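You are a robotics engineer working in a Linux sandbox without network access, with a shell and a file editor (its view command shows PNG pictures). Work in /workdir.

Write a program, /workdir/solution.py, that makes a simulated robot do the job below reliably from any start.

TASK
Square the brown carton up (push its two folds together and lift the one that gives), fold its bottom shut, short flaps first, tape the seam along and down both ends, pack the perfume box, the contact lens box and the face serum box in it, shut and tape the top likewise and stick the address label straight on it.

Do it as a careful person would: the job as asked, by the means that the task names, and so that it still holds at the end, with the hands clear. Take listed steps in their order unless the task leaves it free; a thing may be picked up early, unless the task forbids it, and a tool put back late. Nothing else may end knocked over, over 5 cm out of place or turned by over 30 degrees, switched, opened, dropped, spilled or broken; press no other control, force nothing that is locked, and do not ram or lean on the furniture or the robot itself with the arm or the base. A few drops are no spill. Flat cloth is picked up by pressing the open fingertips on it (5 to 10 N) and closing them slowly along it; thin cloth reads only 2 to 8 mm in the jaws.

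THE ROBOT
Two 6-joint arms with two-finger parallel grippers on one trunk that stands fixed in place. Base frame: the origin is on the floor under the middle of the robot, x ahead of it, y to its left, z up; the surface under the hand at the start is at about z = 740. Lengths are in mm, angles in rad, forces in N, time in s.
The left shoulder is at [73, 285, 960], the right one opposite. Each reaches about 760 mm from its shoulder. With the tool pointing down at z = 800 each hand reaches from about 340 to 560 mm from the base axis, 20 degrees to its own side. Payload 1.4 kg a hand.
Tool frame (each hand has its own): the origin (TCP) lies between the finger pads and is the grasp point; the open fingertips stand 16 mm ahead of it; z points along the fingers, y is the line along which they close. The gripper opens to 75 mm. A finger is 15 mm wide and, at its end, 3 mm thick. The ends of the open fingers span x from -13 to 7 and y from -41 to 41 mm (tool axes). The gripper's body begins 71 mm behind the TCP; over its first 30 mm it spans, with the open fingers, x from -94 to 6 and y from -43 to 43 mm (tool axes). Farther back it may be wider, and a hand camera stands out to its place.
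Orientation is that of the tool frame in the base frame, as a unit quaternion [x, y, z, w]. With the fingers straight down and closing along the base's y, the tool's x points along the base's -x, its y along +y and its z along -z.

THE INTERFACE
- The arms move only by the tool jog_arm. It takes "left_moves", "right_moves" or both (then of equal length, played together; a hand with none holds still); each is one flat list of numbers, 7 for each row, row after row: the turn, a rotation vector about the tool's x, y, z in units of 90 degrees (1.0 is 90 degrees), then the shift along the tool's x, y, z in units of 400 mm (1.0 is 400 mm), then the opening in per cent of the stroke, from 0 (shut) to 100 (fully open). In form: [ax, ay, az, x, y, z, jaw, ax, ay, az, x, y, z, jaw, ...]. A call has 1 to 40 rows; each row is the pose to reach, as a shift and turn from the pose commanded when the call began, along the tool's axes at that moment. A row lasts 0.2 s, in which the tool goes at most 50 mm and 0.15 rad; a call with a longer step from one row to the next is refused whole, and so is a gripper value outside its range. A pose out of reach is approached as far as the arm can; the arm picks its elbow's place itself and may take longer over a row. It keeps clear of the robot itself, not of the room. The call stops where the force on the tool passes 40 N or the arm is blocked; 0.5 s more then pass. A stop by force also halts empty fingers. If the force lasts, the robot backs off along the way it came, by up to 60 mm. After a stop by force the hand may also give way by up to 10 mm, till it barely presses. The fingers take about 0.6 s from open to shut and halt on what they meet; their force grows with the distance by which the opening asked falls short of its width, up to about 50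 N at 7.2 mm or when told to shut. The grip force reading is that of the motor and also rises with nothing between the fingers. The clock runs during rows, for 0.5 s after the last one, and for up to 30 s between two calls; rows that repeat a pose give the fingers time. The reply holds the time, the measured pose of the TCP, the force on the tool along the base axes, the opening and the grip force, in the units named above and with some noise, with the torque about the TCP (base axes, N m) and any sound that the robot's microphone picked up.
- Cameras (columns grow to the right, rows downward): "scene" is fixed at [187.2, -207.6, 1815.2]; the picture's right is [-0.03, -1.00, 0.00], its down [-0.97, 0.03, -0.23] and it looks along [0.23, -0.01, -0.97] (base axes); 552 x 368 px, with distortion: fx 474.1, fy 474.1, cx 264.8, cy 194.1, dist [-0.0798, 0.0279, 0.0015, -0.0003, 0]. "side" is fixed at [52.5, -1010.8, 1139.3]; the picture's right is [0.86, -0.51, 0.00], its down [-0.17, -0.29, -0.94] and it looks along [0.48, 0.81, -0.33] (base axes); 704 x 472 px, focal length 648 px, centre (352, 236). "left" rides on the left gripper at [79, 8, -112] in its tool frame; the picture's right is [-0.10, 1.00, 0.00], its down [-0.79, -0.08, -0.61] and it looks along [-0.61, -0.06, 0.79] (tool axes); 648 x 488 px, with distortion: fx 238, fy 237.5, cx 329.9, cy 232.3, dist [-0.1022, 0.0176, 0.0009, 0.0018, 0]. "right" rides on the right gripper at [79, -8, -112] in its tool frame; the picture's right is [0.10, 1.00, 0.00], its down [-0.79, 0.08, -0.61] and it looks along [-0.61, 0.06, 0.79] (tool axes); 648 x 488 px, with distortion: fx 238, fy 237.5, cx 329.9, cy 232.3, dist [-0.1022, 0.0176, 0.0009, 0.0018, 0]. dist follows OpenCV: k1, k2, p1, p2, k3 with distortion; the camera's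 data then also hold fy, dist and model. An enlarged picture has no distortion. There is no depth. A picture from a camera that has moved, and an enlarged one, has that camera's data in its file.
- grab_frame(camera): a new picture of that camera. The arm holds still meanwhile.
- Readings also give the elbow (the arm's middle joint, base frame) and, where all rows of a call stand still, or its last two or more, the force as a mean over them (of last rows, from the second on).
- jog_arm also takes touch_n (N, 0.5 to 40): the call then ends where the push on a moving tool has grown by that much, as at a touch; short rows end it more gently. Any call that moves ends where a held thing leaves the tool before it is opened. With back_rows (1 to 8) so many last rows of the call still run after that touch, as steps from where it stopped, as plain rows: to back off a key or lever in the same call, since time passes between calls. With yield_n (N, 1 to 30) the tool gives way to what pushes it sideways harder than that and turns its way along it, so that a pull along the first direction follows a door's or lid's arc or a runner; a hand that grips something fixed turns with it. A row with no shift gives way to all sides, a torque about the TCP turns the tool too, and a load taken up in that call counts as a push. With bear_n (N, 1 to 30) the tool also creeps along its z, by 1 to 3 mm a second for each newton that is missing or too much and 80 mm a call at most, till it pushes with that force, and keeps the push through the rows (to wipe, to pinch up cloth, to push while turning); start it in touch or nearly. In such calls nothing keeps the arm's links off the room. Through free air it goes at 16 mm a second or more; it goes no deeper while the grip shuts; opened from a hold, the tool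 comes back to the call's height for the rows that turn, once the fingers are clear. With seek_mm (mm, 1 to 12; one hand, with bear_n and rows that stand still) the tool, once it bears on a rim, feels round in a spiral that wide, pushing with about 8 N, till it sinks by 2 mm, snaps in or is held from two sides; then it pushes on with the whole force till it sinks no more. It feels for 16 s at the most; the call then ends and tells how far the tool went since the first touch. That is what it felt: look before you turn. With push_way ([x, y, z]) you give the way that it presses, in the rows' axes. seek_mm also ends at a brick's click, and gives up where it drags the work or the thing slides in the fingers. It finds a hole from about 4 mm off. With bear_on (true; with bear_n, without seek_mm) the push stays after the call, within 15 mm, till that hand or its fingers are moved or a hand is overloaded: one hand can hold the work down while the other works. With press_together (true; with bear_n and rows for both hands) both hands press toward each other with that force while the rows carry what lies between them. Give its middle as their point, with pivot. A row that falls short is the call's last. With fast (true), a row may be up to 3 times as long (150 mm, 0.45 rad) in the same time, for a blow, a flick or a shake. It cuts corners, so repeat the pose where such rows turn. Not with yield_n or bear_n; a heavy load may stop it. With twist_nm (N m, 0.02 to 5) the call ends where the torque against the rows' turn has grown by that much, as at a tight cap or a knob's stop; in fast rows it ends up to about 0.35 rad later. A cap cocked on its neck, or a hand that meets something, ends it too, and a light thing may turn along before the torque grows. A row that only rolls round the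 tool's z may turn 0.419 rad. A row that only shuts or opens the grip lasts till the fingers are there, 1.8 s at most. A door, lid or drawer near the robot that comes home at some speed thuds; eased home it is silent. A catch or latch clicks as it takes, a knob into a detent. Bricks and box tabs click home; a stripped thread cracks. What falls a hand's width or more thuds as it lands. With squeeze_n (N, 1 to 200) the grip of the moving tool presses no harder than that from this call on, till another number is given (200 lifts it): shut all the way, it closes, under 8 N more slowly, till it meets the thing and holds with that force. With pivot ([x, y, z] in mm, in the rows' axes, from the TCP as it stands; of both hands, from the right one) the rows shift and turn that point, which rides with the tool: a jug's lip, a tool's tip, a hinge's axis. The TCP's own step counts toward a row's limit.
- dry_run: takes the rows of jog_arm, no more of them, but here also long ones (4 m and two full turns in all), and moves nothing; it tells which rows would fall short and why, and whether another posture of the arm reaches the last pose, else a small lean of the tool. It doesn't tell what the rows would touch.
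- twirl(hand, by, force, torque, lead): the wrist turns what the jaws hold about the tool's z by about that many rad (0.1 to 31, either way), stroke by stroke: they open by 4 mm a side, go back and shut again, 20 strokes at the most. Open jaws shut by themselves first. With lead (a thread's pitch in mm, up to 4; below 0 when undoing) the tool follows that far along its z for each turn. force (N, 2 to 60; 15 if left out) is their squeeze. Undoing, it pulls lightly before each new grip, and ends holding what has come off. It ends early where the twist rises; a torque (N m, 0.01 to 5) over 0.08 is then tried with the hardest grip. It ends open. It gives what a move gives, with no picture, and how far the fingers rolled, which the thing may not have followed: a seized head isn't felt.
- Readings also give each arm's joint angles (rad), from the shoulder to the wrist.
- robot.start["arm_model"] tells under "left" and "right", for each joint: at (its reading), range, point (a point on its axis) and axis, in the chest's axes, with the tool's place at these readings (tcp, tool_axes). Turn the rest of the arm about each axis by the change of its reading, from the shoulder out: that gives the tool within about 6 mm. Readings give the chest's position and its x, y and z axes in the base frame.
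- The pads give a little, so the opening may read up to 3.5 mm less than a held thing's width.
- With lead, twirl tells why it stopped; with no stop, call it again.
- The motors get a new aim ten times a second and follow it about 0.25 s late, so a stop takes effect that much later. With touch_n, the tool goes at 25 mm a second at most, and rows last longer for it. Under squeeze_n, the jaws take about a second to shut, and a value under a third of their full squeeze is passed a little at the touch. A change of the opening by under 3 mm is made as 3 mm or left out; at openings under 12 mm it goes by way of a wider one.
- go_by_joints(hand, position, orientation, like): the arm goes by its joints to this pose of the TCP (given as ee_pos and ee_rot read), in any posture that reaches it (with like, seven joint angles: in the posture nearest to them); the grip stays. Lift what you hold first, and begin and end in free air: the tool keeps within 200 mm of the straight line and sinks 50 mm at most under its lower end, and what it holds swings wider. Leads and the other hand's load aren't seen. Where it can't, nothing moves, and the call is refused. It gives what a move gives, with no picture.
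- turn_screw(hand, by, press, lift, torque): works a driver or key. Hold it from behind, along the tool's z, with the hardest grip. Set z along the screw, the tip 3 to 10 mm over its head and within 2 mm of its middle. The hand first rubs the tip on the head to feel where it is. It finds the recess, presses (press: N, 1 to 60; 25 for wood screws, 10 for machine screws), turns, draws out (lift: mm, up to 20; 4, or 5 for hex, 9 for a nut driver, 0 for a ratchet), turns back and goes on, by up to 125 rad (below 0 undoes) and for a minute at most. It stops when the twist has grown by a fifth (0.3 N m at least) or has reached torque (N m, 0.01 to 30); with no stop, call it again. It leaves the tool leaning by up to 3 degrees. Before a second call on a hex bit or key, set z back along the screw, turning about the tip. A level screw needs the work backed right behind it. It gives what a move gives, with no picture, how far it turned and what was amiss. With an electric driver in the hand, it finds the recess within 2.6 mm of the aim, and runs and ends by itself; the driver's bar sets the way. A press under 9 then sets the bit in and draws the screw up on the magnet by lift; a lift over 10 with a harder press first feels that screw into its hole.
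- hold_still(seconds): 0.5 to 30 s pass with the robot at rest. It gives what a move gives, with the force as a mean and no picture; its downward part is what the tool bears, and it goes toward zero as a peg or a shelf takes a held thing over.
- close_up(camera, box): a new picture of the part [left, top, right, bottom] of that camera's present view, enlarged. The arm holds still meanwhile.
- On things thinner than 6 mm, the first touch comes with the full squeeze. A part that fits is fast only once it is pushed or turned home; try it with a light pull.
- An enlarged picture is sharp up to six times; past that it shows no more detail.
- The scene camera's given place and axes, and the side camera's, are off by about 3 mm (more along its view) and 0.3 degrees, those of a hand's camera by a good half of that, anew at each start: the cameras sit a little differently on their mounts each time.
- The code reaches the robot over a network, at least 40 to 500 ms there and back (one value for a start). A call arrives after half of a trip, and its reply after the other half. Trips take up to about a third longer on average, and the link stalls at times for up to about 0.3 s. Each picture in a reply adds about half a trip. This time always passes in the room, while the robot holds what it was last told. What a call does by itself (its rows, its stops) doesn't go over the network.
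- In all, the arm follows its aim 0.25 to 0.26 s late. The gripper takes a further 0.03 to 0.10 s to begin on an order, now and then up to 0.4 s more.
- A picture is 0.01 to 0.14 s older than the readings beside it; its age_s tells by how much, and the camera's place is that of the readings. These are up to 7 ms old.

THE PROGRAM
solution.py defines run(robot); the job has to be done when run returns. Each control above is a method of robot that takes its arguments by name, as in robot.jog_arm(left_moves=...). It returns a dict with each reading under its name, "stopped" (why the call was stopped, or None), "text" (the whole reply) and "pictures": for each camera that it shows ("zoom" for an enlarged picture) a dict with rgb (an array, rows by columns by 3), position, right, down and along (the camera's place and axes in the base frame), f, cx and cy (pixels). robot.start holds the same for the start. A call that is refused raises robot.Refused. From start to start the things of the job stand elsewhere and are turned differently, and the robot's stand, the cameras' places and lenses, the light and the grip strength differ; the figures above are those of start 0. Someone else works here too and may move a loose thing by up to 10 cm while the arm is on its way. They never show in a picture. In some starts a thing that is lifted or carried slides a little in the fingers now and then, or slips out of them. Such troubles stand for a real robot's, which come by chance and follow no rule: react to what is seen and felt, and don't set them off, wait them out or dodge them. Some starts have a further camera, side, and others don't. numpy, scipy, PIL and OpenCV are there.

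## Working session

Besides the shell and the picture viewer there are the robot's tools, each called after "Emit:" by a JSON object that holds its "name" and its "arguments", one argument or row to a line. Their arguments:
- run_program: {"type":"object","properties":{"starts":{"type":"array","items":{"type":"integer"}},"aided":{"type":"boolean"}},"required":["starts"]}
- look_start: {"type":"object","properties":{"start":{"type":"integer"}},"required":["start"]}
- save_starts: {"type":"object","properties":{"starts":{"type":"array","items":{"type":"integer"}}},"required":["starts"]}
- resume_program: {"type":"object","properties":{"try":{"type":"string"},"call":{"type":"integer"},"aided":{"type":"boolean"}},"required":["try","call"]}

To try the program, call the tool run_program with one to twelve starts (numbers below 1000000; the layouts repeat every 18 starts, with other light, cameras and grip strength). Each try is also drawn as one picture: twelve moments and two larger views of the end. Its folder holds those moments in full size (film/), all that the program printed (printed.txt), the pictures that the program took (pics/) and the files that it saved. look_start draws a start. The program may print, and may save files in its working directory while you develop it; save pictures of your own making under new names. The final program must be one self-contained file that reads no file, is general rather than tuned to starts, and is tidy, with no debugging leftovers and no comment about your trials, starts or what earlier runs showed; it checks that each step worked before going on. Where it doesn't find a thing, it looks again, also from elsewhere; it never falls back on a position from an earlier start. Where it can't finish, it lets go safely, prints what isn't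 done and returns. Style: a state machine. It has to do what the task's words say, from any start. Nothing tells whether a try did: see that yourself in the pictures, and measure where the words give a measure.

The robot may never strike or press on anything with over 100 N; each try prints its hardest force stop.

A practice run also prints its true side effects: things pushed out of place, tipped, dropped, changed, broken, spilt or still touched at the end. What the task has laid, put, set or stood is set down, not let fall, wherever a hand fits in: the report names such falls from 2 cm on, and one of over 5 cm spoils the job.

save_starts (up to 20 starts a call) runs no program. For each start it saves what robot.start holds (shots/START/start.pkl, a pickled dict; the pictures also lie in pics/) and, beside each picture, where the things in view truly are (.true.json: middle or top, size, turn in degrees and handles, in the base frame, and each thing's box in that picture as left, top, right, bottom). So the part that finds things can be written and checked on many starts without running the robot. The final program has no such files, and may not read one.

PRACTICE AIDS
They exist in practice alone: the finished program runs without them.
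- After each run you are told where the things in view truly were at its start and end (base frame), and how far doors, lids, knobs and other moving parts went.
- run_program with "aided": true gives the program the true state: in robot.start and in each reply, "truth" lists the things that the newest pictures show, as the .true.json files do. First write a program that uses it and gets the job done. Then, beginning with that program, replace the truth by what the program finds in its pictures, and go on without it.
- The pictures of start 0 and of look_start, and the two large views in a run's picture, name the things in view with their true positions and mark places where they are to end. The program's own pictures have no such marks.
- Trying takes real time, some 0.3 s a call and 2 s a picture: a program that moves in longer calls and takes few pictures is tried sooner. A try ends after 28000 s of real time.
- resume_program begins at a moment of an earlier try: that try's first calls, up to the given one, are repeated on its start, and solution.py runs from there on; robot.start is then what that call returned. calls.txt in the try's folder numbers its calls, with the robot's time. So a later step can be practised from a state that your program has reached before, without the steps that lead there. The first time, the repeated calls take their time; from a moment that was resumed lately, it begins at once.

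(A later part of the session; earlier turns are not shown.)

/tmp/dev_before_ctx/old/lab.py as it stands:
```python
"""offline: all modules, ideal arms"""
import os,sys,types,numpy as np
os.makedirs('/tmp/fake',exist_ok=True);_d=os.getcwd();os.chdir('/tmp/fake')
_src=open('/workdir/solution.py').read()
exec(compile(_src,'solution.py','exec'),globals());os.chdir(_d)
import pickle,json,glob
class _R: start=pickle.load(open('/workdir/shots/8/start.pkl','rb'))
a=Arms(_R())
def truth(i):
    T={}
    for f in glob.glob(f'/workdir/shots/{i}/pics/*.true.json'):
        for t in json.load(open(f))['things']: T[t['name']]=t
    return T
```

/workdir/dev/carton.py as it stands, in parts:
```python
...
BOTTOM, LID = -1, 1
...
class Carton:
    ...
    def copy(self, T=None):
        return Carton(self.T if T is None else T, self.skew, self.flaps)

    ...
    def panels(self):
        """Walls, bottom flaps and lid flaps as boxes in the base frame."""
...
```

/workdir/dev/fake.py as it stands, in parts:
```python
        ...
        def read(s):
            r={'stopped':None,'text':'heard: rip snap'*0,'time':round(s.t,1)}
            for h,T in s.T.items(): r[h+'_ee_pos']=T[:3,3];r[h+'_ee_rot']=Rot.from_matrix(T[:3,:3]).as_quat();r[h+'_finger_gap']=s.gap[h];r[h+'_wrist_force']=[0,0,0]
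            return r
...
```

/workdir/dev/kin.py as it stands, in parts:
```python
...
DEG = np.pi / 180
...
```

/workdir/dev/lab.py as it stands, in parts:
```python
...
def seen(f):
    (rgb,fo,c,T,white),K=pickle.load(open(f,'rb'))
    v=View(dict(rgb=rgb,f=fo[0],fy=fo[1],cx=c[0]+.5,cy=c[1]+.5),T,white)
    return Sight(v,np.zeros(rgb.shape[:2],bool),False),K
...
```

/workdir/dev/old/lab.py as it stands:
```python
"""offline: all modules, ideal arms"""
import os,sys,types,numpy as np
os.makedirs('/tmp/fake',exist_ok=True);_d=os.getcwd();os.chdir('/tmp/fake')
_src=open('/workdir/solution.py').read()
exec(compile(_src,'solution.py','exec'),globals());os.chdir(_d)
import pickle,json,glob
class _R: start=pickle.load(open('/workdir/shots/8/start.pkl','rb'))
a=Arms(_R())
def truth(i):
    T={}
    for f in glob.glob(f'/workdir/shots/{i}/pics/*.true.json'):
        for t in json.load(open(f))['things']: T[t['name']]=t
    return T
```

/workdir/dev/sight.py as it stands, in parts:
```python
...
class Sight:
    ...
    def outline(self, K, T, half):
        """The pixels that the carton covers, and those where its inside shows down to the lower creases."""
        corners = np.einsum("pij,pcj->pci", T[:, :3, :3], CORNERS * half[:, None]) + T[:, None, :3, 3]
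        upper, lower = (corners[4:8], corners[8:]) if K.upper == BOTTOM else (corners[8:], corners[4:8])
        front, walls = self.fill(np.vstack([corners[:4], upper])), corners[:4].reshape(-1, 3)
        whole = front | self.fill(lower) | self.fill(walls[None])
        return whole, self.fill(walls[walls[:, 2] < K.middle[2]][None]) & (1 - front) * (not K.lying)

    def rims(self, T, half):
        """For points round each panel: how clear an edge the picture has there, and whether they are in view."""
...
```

View /tmp/a.png

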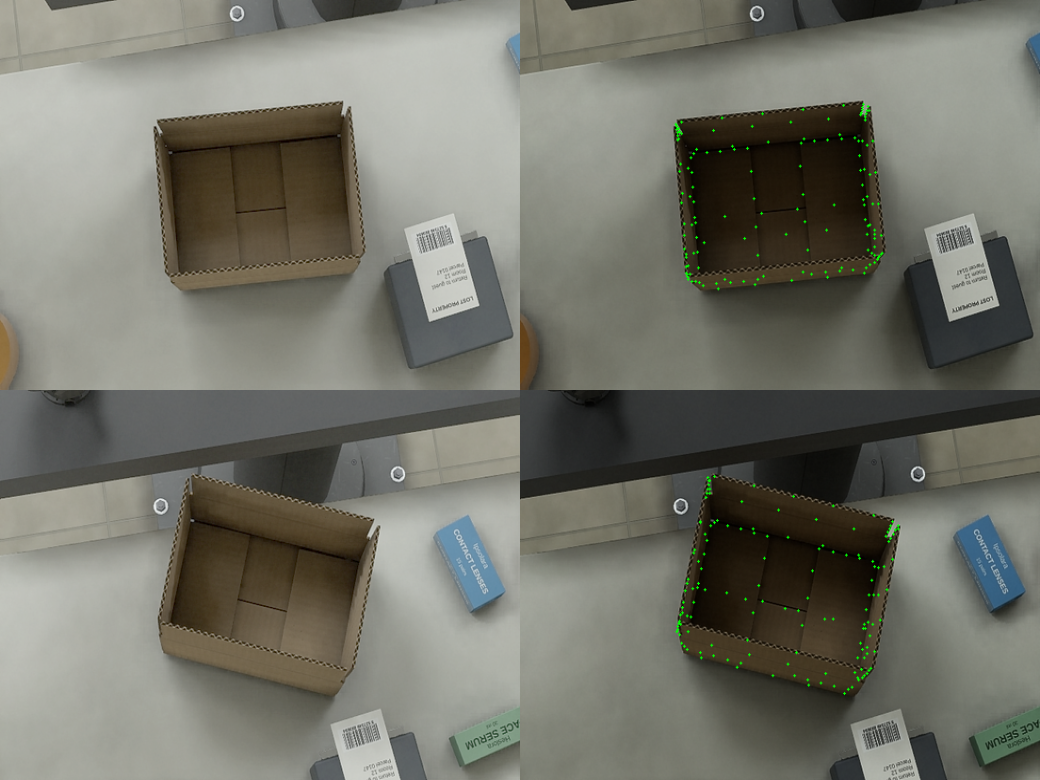

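```bash
cd /workdir && grep -h 'seen.* U ' runs/09[05]_*/log.txt | sed 's/.*\[//; s/\].*//' | python3 -c "
import sys,numpy as np
A=np.array([[int(x) for x in l.split()] for l in sys.stdin])
print(len(A))
for i in range(4): print(i,np.histogram(A[:,i],[-30,-12,-6,6,12,18,24,30,40,50,60,70,80,91,200])[0])
"; grep -h 'seen.* S ' runs/09[05]_*/log.txt | sed 's/.*\[//; s/\].*//' | python3 -c "
import sys,numpy as np
A=np.array([[int(x) for x in l.split()] for l in sys.stdin])
print(len(A))
for i in range(4): print(i,np.histogram(A[:,i],[-30,-12,-6,6,12,18,24,30,40,50,60,70,80,91,200])[0])
"; grep -n 'HALF_SHUT\|GABLE' dev/*.py | cut -c1-170
```

```text
339
0 [ 15  41 179   0   0   0   1  14  38   1   1   0  49   0]
1 [  0   0 170   0   0   2   0   0   0   0   0   0 167   0]
2 [  0   6 222   1   0   0   0   4  55   1   1   0  49   0]
3 [  0   0 189   0   0   0   0   0   0   0   0   0 150   0]
177
0 [ 0 12 57  0  0  0  0  0 75  0  0  0 33  0]
1 [  0   0  23   0   0   0   0   0   0   0   0   0 154   0]
2 [ 3 28 60  0  0  0  0  0 53  0  0  0 33  0]
3 [  0   0  45   0   0   0   0   0   0   0   0   0 132   0]
dev/fold.py:4:OVERFOLD, ROLLED, GABLE, HALF_SHUT, JAMMED = 150.0, 78.0, 45.0, 30.0, 25.0
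dev/fold.py:78:        return ([(at(now, 45), boxes, rest), (at(GABLE, 45), boxes, rest)]
dev/fold.py:102:        if K.flaps[K.upper][i] < HALF_SHUT * DEG:
dev/fold.py:104:            K.flaps[K.upper][i] = GABLE * DEG
dev/fold.py:196:    arms.move(LEFT, at(GABLE), speed=40)
dev/fold.py:198:    arms.move(LEFT, at(GABLE, 45), speed=60)
dev/fold.py:199:    K.flaps[K.upper][i] = GABLE * DEG
dev/job.py:395:            if K.flaps[K.upper][K.facing(side * K.far)] < HALF_SHUT * DEG:
dev/job.py:406:        self.K.flaps[end][::2] = np.minimum(self.K.flaps[end][::2], (GABLE + 10) * DEG)
dev/sight.py:132:    shorts = flaps[::2].max() < HALF_SHUT
dev/sight.py:134:        if HALF_SHUT < flaps[i] < 89 and not K.lying:
```

```bash
cd /workdir && cat dev/eyes.py dev/fold.py
```

```text
# ---------------------------------------------------------------- cameras and calibration

FIX_SPREAD = np.r_[np.full(6, 2.5 * DEG), 10, 10, 6]
MODEL_SPREAD = np.r_[np.full(3, 0.25 * DEG), np.full(3, 1.2)]


class Eyes:
    """Takes pictures and gives each its camera's true pose."""

    def __init__(self, robot, arms):
        self.robot, self.arms = robot, arms
        pictures = robot.start["pictures"]
        self.mount = {h: inv(arms.raw(h)) @ View(pictures[h]).T for h in HANDS}
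        self.lens = {name: View(pictures[name]) for name in (*HANDS, "scene")}
        self.white = None
        self.backdrop = np.zeros(self.lens["scene"].size[::-1], np.float32)

    def look(self, camera):
        reply = self.robot.grab_frame(camera=camera)
        data = reply["pictures"][camera]
        if camera not in HANDS:
            view = View(data)
            self.white = view.white
            return view
        raw = View(data, white=np.ones(3)).T @ inv(self.mount[camera])
        view = View(data, self.arms.true(camera, raw) @ self.mount[camera])
        view.raw, view.mount = raw, self.mount[camera]
        view.hidden = own_hand(view, self.arms.gap(camera))
        return view

    def zoom(self, point, radius):
        """An enlarged scene picture round a point."""
        lens = self.lens["scene"]
        middle = lens.project(point)
        half = radius * lens.f[0] / np.linalg.norm(lens.T[:3, 3] - point) * vec(1.3, 1)
        box = np.r_[np.maximum(middle - half, 0), np.minimum(middle + half, lens.size)]
        reply = self.robot.close_up(camera="scene", box=[int(v) for v in box])
        return View(reply["pictures"]["zoom"], white=self.white)

    def closer(self, view, point, radius):
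        """The same where the view is the scene camera's; a hand's picture is close enough as it is."""
        return self.zoom(point, radius) if view.mount is None else view

    def note_backdrop(self, K):
        """Notes where the scene camera sees brown that isn't the flat carton."""
        view = self.look("scene")
        points = np.vstack([apply(T, RIM * half) for T, half in K.panels()])
        carton = np.zeros(self.backdrop.shape, np.uint8)
        cv2.fillConvexPoly(carton, cv2.convexHull(view.project(points).astype(np.int32)), 1)
        beside = cv2.dilate(carton, np.ones((19, 19), np.uint8)) == 0
        self.backdrop[beside] = ((cv2.blur(brownness(view), (5, 5)) > -0.5) & (view.grey > 0.1))[beside]

    def sight(self, point):
        """An enlarged picture for finding the carton in, but for what the arms hide."""
        view = self.zoom(point, 200)
        balls = []
        for hand in HANDS:
            _, joints, _ = chain(hand, self.arms.solve(hand, self.arms.at(hand))[0])
            balls += [self.arms.balls(hand), [np.r_[joints[1] + s * (joints[2] - joints[1]), 45] for s in np.linspace(0, 1, 6)]]
        points = view.on_level(np.indices(view.size).T, TABLE).reshape(view.rgb.shape)
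        return Sight(view, covered(view, np.vstack(balls)), self.lens["scene"].sample(self.backdrop, points) > 0.5)

    def go_looking(self, hand, point, way, distances, boxes):
        """Takes the hand to where its camera sees a point, looking about that way."""
        arms, others = self.arms, self.arms.balls(OTHER[hand])
        tilts = [np.eye(3)] + [rot(axis, a * DEG) for a in (15, 30) for axis in (-Y, X, -X, Y)]
        for tilt, distance, yaw in choices(tilts, distances, sorted(range(-180, 180, 20), key=abs)):
            sight = tilt @ unit(way)
            T = pose(frame(sight, rot(Z, yaw * DEG + 0.01) @ -Y) @ rot(X, -0.3), point - sight * distance) @ inv(self.mount[hand])
            if arms.solve(hand, T)[1] > 0.1 and arms.room(hand, T, boxes, others, STROKE) > 25:
                arms.grip(hand, STROKE, squeeze_n=200)
                return arms.travel(hand, T, boxes, guarded=False)
        raise Trouble(f"the {hand} camera can't get a view")

    def viewpoints(self, hand, middle, boxes, count=7):
        """Poses from which the hand's camera sees a point, unlike enough to tell all joint offsets apart."""
        arms, others = self.arms, self.arms.balls(OTHER[hand])
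        poses = []
        for _ in range(4000):
            R = down(*arms.random.uniform((-100, -40, -55), (100, 40, 55)))
            sight = R @ unit(vec(-0.33, 0, 1.0))
            T = placed(R, middle - sight * arms.random.uniform(250, 360), self.mount[hand][:3, 3])
            if sight[2] < -0.6 and 200 < T[0, 3] < 540 and arms.solve(hand, T)[1] > 0.15:
                if arms.room(hand, T, boxes, others) > 60:
                    poses.append((T, self.sensitivity(hand, T)))
            if len(poses) == 60:
                break
        known, chosen = np.eye(9), []
        for _ in range(min(count, len(poses))):
            T, J = poses.pop(int(np.argmax([np.linalg.slogdet(known + J.T @ J)[1] for _, J in poses])))
            known += J.T @ J
            chosen.append(T)
        return sorted(chosen, key=lambda T: arms.solve(hand, T)[0][5])

    def sensitivity(self, hand, T):
        base = self.arms.true(hand, T, np.zeros(9)) @ self.mount[hand]
        moved = [self.arms.true(hand, T, step) @ self.mount[hand] for step in np.diag(FIX_SPREAD) / 10]
        return np.array([difference(base, M) / MODEL_SPREAD for M in moved]).T * 10

    def calibrate(self, hand, sights):
        """Fits the arm's offsets to sights: (tool pose read, camera pose seen, that fit's normal matrix).

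        Returns each sight's misfit.
        """
        spreads = [np.linalg.inv(normal / 9 + 1e-6 * np.eye(6)) + np.diag(MODEL_SPREAD ** 2) for _, _, normal in sights]
        weights = [np.linalg.inv(np.linalg.cholesky(spread)) for spread in spreads]

        def misses(x):
            rows = [weight @ difference(seen, self.arms.true(hand, raw, x * FIX_SPREAD) @ self.mount[hand])
                    for (raw, seen, _), weight in zip(sights, weights)]
            return np.concatenate(rows + [x])

        fit = least_squares(misses, self.arms.fix[hand] / FIX_SPREAD, loss="soft_l1", f_scale=2.0)
        self.arms.fix[hand] = fit.x * FIX_SPREAD
        return np.linalg.norm(fit.fun[:-9].reshape(-1, 6), axis=1)


def difference(A, B):
    """The turn and shift that lead from A to B, in A's axes."""
    D = inv(A) @ B
    return np.r_[rotvec(D[:3, :3]), D[:3, 3]]

# ---------------------------------------------------------------- folding one end

OVERFOLD, ROLLED, GABLE, HALF_SHUT, JAMMED = 150.0, 78.0, 45.0, 30.0, 25.0


def hold_posture(arms, K, hand, boxes):
    """A pinch from above on the near long flap; at(bend, back)."""
    end, i = K.upper, K.facing(-K.far)

    def at(option, bend, back=0):
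        lean, aside, flip = option
        crease, along, way, _ = K.flap(end, i, bend * DEG)
        own = along * np.sign(K.T[:3, :3] @ along @ K.left) * SIDE[hand]
        z = -way * np.cos(lean * DEG) - own * np.sin(lean * DEG)
        return K.T @ placed(frame(z, flip * own), crease + way * (FLAP - 32 + back) + own * aside)

    def steps(at):
        now = K.flaps[end][i] / DEG
        return [(at(*step), boxes, K.without((end, i))) for step in ((now, 50), (now, 0), (-17, 0))]

    return choose(arms, hand, at, choices((35, 45, 25, 55), (40, 55, 25), (1, -1)), steps, 40, 15)


def splay_posture(arms, K, boxes, others):
    """The right fingertips inside the far long flap; at(gap, radius)."""
    end, i = K.upper, K.facing(K.far)

    def at(option, gap, radius=55):
        lean, pitch, spin, aside = option
        crease, _, way, out = K.flap(end, i)
        R = rot(K.left, -pitch * DEG) @ leaning(-K.left, lean, -K.left) @ rot(Z, -spin * DEG)
        return placed(R, apply(K.T, crease + way * radius - out * (BOARD / 2 + 2 + gap)) - K.left * aside, (-1.5, 0, 16))

    def steps(at):
        return [(at(30, 95), boxes + K.panels(), []), (at(20), boxes, K.without((end, i))),
                (at(-25), boxes, K.without((end, i))), (at(-70, 43), [], [])]

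    options = choices((20, 10, 30), (25, 35, 15), (0, 20, -20, 40, -40), (20, 0, 35))
    return choose(arms, RIGHT, at, options, steps, 0, 12, others)


def short_posture(arms, K, hand, boxes, others, more=0):
    """Fingertips on a short flap, close to the held long one while the carton can still skew; at(bend, gap, inset)."""
    end, own = K.upper, SIDE[hand] * K.left
    i, near = K.facing(own), K.facing(-K.far)
    square = K.copy()
    square.skew = np.pi / 2
    square.T = shifted(K.T, K.T[:3, :3] @ (K.wall(near)[0] - square.wall(near)[0]))

    def at(option, bend, gap=0, inset=11 if end == BOTTOM else 20):
        first, last, pitch, spin = option
        crease, _, way, out = square.flap(end, i, bend * DEG)
        lean = np.interp(bend, (0, 90, OVERFOLD), (first, last, 4))
        inset = np.interp(bend, (60, 120), (inset, 20)) + more
        R = rot(K.left, -pitch * DEG) @ leaning(own, lean, -K.far) @ rot(Z, spin * DEG * SIDE[hand])
        return placed(R, apply(square.T, crease + way * 55 + out * (BOARD / 2 + 1.5 + gap)) + K.far * (inset - WIDE / 2), (5, 0, 16))

    def steps(at):
        rest = square.without((end, i), (end, near), (0, near))
        return [(at(0, 30, 20), boxes + K.panels(), [])] + [(at(b), boxes, rest) for b in np.linspace(0, OVERFOLD, 5)]

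    return choose(arms, hand, at, choices((40, 30, 50), (25, 15, 30), (-3, -8, 0), (0, 8, -8)), steps, 0, 8, others)


def corner_posture(arms, K, i, boxes, goal=ROLLED):
    """The left hand's pinch on the corner of a long flap; at(bend, back, carton)."""
    end = K.upper

    def at(lean, bend, back=0, carton=K):
        crease, along, way, _ = K.flap(end, i, bend * DEG)
        own = along * np.sign(K.T[:3, :3] @ along @ K.left)
        R = frame(-way * np.cos(lean * DEG) - own * np.sin(lean * DEG), -way)
        return carton.T @ placed(R, crease + way * 56 + own * (FLAP_HALF[0] - 22), (0, 0, 10 + back))

    def steps(at):
        now, rest = K.flaps[end][i] / DEG, K.without((end, i))
        return ([(at(now, 45), boxes, rest), (at(GABLE, 45), boxes, rest)]
                + [(at(b), boxes, rest) for b in np.linspace(now, goal, 4)])

    return choose(arms, LEFT, at, (80, 72, 86, 64), steps, 4, 6)


def shorts_spare(arms, K, boxes):
    """The least room that the hands have in folding the upper short flaps of a carton that stands there."""
    spare = []
    for hand in HANDS:
        hold = hold_posture(arms, K, hand, boxes)
        others = arms.balls(hand, hold.at(-5), 4)
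        spare += [hold.spare - 8, short_posture(arms, K, OTHER[hand], boxes, others).spare - 4]
        if hand == LEFT:
            spare.append(splay_posture(arms, K, boxes, others).spare - 6)
        if min(spare) < -10:
            break
    return min(spare)


def longs_spare(arms, K, boxes):
    """The same for the long flaps that are still upright."""
    K, spare = K.copy(), np.inf
    for i in (K.facing(-K.far), K.facing(K.far)):
        if K.flaps[K.upper][i] < HALF_SHUT * DEG:
            spare = min(spare, corner_posture(arms, K, i, boxes).spare)
            K.flaps[K.upper][i] = GABLE * DEG
    return spare


def pinch(arms, hand, above, on, boxes, opening, squeeze):
    """Takes the board between the fingers."""
    arms.grip(hand, opening, squeeze_n=200)
    arms.travel(hand, above, boxes, keep=12)
    arms.move(hand, on, speed=70)
    arms.grip(hand, 0, squeeze_n=squeeze)
    note("pinch", hand, arms.gap(hand), arms.miss(hand))
    if not 0.6 < arms.gap(hand) < 6:
        arms.grip(hand, opening, squeeze_n=200)
        arms.move(hand, above, speed=70)
        raise Trouble(f"the {hand} hand didn't get hold of the flap")


@contextmanager
def holding(arms, K, hand, boxes):
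    """Holds the carton by its near long flap, bent a little outward, for as long as the other hand works."""
    end, near = K.upper, K.facing(-K.far)
    hold = need(hold_posture(arms, K, hand, boxes), "hold the carton")
    now = K.flaps[end][near] / DEG
    pinch(arms, hand, hold(now, 50), hold(now), boxes + K.panels(), 45, 30)
    arms.move(hand, hold(-5), speed=40)
    K.flaps[end][near] = -5 * DEG
    try:
        yield hold
    finally:
        arms.move(hand, hold(-2), speed=40)
        arms.grip(hand, 40, squeeze_n=200)
        arms.move(hand, hold(-2, 50), speed=80)
        K.flaps[end][near] = -2 * DEG


def splay(arms, K, hold, boxes, more):
    """Bends both long flaps outward, the far one by some mm more than usual, so that the short ones pass between them."""
    at = need(splay_posture(arms, K, boxes, arms.balls(LEFT)), "bend the far flap outward")
    arms.grip(RIGHT, 0, squeeze_n=200)
    arms.travel(RIGHT, at(30, 95), boxes + K.panels(), keep=10, guarded=False)
    arms.move(RIGHT, at(15), at(0), speed=60)
    push = [shifted(at(0), d * K.far - d * d / 400 * Z) for d in np.linspace(20, more + (70 if K.upper == BOTTOM else 61), 4)]
    arms.follow({RIGHT: push, LEFT: [hold(b) for b in (-8, -11, -14, -17)]}, speed=50)
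    note("splayed", arms.miss(RIGHT), arms.miss(LEFT))
    arms.follow({RIGHT: push[2::-1] + [at(15), at(30, 95)], LEFT: [hold(b) for b in (-14, -11, -8, -5)]}, speed=70)
    K.flaps[K.upper][K.facing(K.far)] = -2 * DEG


def fold_short(arms, K, hand, boxes, more):
    """Pushes a short flap well into the carton and keeps it there, so that it springs back to about level."""
    at = need(short_posture(arms, K, hand, boxes, arms.balls(OTHER[hand]), more), "fold a short flap")
    i = K.facing(SIDE[hand] * K.left)
    now = min(K.flaps[K.upper][i] / DEG, 70)
    arms.grip(hand, 0, squeeze_n=200)
    arms.travel(hand, at(now, 30, 20), boxes + K.panels(), keep=10, guarded=False)
    bends = [now] + [bend for bend in (30, 45, 65, 90, 120, OVERFOLD) if bend > now + 5]
    for first, last in zip(bends, bends[1:]):
        arms.move(hand, *[at(b) for b in np.linspace(first, last, 3)], speed=50)
        note("short", last, arms.miss(hand) @ rot(Z, K.yaw * DEG), arms.felt(hand, TIP) @ rot(Z, K.yaw * DEG), np.linalg.norm(arms.felt(hand, TIP)))
        if np.linalg.norm(arms.miss(hand)) > JAMMED:
            if last > 100:
                break
            arms.move(hand, *[at(b, 5) for b in np.linspace(last, now, 4)], at(now, 30, 20), speed=60)
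            raise Trouble(f"the {hand} short flap has jammed")
    arms.rest(10)
    arms.move(hand, *[at(bend) for bend in (130, 110, 90, 70) if bend < last], at(55, 25), speed=60)
    K.flaps[K.upper][i] = 87 * DEG


def fold_shorts(arms, K, hand, boxes, failures):
    """Folds the short flap on the hand's side. The long ones are splayed for the first, and again where one has jammed."""
    more = min(6 * failures, 12)
    if hand == LEFT and failures:
        with holding(arms, K, LEFT, boxes) as hold:
            splay(arms, K, hold, boxes, more)
    with holding(arms, K, OTHER[hand], boxes) as hold:
        if hand == RIGHT:
            splay(arms, K, hold, boxes, more)
        fold_short(arms, K, hand, boxes, more)


def fold_long(arms, K, i, boxes):
    """Rolls a long flap down by its corner, so far that it stays half shut."""
    at = need(corner_posture(arms, K, i, boxes), "fold a long flap", -3)
    now = K.flaps[K.upper][i] / DEG
    pinch(arms, LEFT, at(now, 45), at(now), boxes + K.panels(), 30, 35)
    for bend in (12, 24, 36, 48, 60, 70, ROLLED, ROLLED):
        if bend > now:
            arms.press_through({LEFT: [at(bend)]})
            note("long", bend, arms.miss(LEFT), arms.miss(LEFT, at(bend)))
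    arms.rest(8)
    arms.press_through({LEFT: [at(65), at(55), at(48)]})
    arms.move(LEFT, at(GABLE), speed=40)
    arms.grip(LEFT, 22, squeeze_n=200)
    arms.move(LEFT, at(GABLE, 45), speed=60)
    K.flaps[K.upper][i] = GABLE * DEG
```

```bash
cd /workdir && cat > /tmp/t.py <<'E'
exec(open('dev/lab.py').read())
import collections
res=collections.defaultdict(list)
def parts(S,K):
    T, half = (np.array(a) for a in zip(*K.panels()))
    whole, inside = S.outline(K, T, half)
    clear, weight = S.rims(T[4:], half[4:])
    k=S.px_mm**2
    return np.array([(S.brown*whole).sum()/k,(np.maximum(S.deep,0)*inside).sum()/k,(np.minimum(S.deep,0)*inside).sum()/k,((clear-.4)*weight).sum()])
for f in sorted(glob.glob('runs/09[05]_*/see*.pkl')):
    S,K=seen(f)
    if K.lying: continue
    fl=K.flaps[K.upper]/DEG
    if '3015' in f and K.upper==LID: fl[0]=0
    for i in range(4):
        kind=('up' if fl[i]<15 else 'gable' if fl[i]<60 else 'shut')
        if kind=='shut' and (i%2==0 or fl[::2].max()>20): continue
        def at(b):
            N=K.copy();N.flaps[N.upper][i]=b*DEG;return parts(S,N)
        up=[at(b) for b in range(-12,9,2)];other=[at(b) for b in (range(24,56,2) if i%2==0 else (70,80,87))]
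        res['SU'[K.upper==LID],'LS'[i%2],kind].append((f,np.array(up),np.array(other)))
pickle.dump(dict(res),open('/tmp/res.pkl','wb'))
for w in ((1,.3,.3,8),(1,.3,0,8),(1,0,0,8),(1,.3,.1,8),(1,0,0,14)):
    print(w)
    for k,v in sorted(res.items()):
        d=np.array([((u@w).max()-(o@w).max())*(1 if k[2]=='up' else -1) for f,u,o in v]);print('  ',k,len(d),np.percentile(d,[0,2,10,50]).round())
E
OMP_NUM_THREADS=1 python3 /tmp/t.py
```

```text
(1, 0.3, 0.3, 8)
   ('S', 'L', 'gable') 126 [1014. 1794. 2074. 3199.]
   ('S', 'L', 'up') 160 [-865.  835. 2234. 3743.]
   ('S', 'S', 'shut') 70 [2070. 2113. 2498. 3945.]
   ('S', 'S', 'up') 68 [1299. 1334. 1677. 3279.]
   ('U', 'L', 'gable') 100 [ 862. 1648. 1912. 2807.]
   ('U', 'L', 'up') 477 [-629.   74.  631. 3050.]
   ('U', 'S', 'gable') 1 [5514. 5514. 5514. 5514.]
   ('U', 'S', 'shut') 96 [1869. 2013. 2417. 3100.]
   ('U', 'S', 'up') 359 [-354.   28. 1115. 2996.]
(1, 0.3, 0, 8)
   ('S', 'L', 'gable') 126 [ 522. 1069. 1311. 2247.]
   ('S', 'L', 'up') 160 [1337. 1626. 2269. 3750.]
   ('S', 'S', 'shut') 70 [  67.  433.  611. 1450.]
   ('S', 'S', 'up') 68 [1573. 1587. 2054. 3525.]
   ('U', 'L', 'gable') 100 [ 421.  637. 1228. 2120.]
   ('U', 'L', 'up') 477 [ 830. 1278. 1516. 3134.]
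   ('U', 'S', 'gable') 1 [4344. 4344. 4344. 4344.]
   ('U', 'S', 'shut') 96 [ 304.  413.  695. 1269.]
   ('U', 'S', 'up') 359 [1182. 1498. 1938. 3124.]
(1, 0, 0, 8)
   ('S', 'L', 'gable') 126 [ 557. 1092. 1344. 2279.]
   ('S', 'L', 'up') 160 [ 875.  989. 1240. 2770.]
   ('S', 'S', 'shut') 70 [ 597.  652.  937. 1522.]
   ('S', 'S', 'up') 68 [ 599.  659.  776. 1811.]
   ('U', 'L', 'gable') 100 [ 421.  642. 1254. 2137.]
   ('U', 'L', 'up') 477 [ 396.  588.  875. 2474.]
   ('U', 'S', 'gable') 1 [4369. 4369. 4369. 4369.]
   ('U', 'S', 'shut') 96 [ 565.  634.  892. 1375.]
   ('U', 'S', 'up') 359 [ 488.  814. 1010. 1499.]
(1, 0.3, 0.1, 8)
   ('S', 'L', 'gable') 126 [ 686. 1368. 1599. 2614.]
   ('S', 'L', 'up') 160 [ 863. 1468. 2261. 3748.]
   ('S', 'S', 'shut') 70 [ 971. 1212. 1396. 2282.]
   ('S', 'S', 'up') 68 [1503. 1514. 1962. 3391.]
   ('U', 'L', 'gable') 100 [ 567.  995. 1494. 2400.]
   ('U', 'L', 'up') 477 [ 499.  869. 1202. 3127.]
   ('U', 'S', 'gable') 1 [4734. 4734. 4734. 4734.]
   ('U', 'S', 'shut') 96 [ 989. 1098. 1356. 1927.]
   ('U', 'S', 'up') 359 [ 670.  999. 1699. 3095.]
(1, 0, 0, 14)
   ('S', 'L', 'gable') 126 [ 802. 1890. 2238. 3565.]
   ('S', 'L', 'up') 160 [1563. 1711. 2190. 4119.]
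   ('S', 'S', 'shut') 70 [ 954. 1072. 1535. 2533.]
   ('S', 'S', 'up') 68 [1077. 1157. 1360. 3012.]
   ('U', 'L', 'gable') 100 [ 669. 1068. 2128. 3318.]
   ('U', 'L', 'up') 477 [ 716. 1042. 1528. 3597.]
   ('U', 'S', 'gable') 1 [5603. 5603. 5603. 5603.]
   ('U', 'S', 'shut') 96 [ 893. 1049. 1493. 2324.]
   ('U', 'S', 'up') 359 [ 854. 1417. 1735. 2445.]
```

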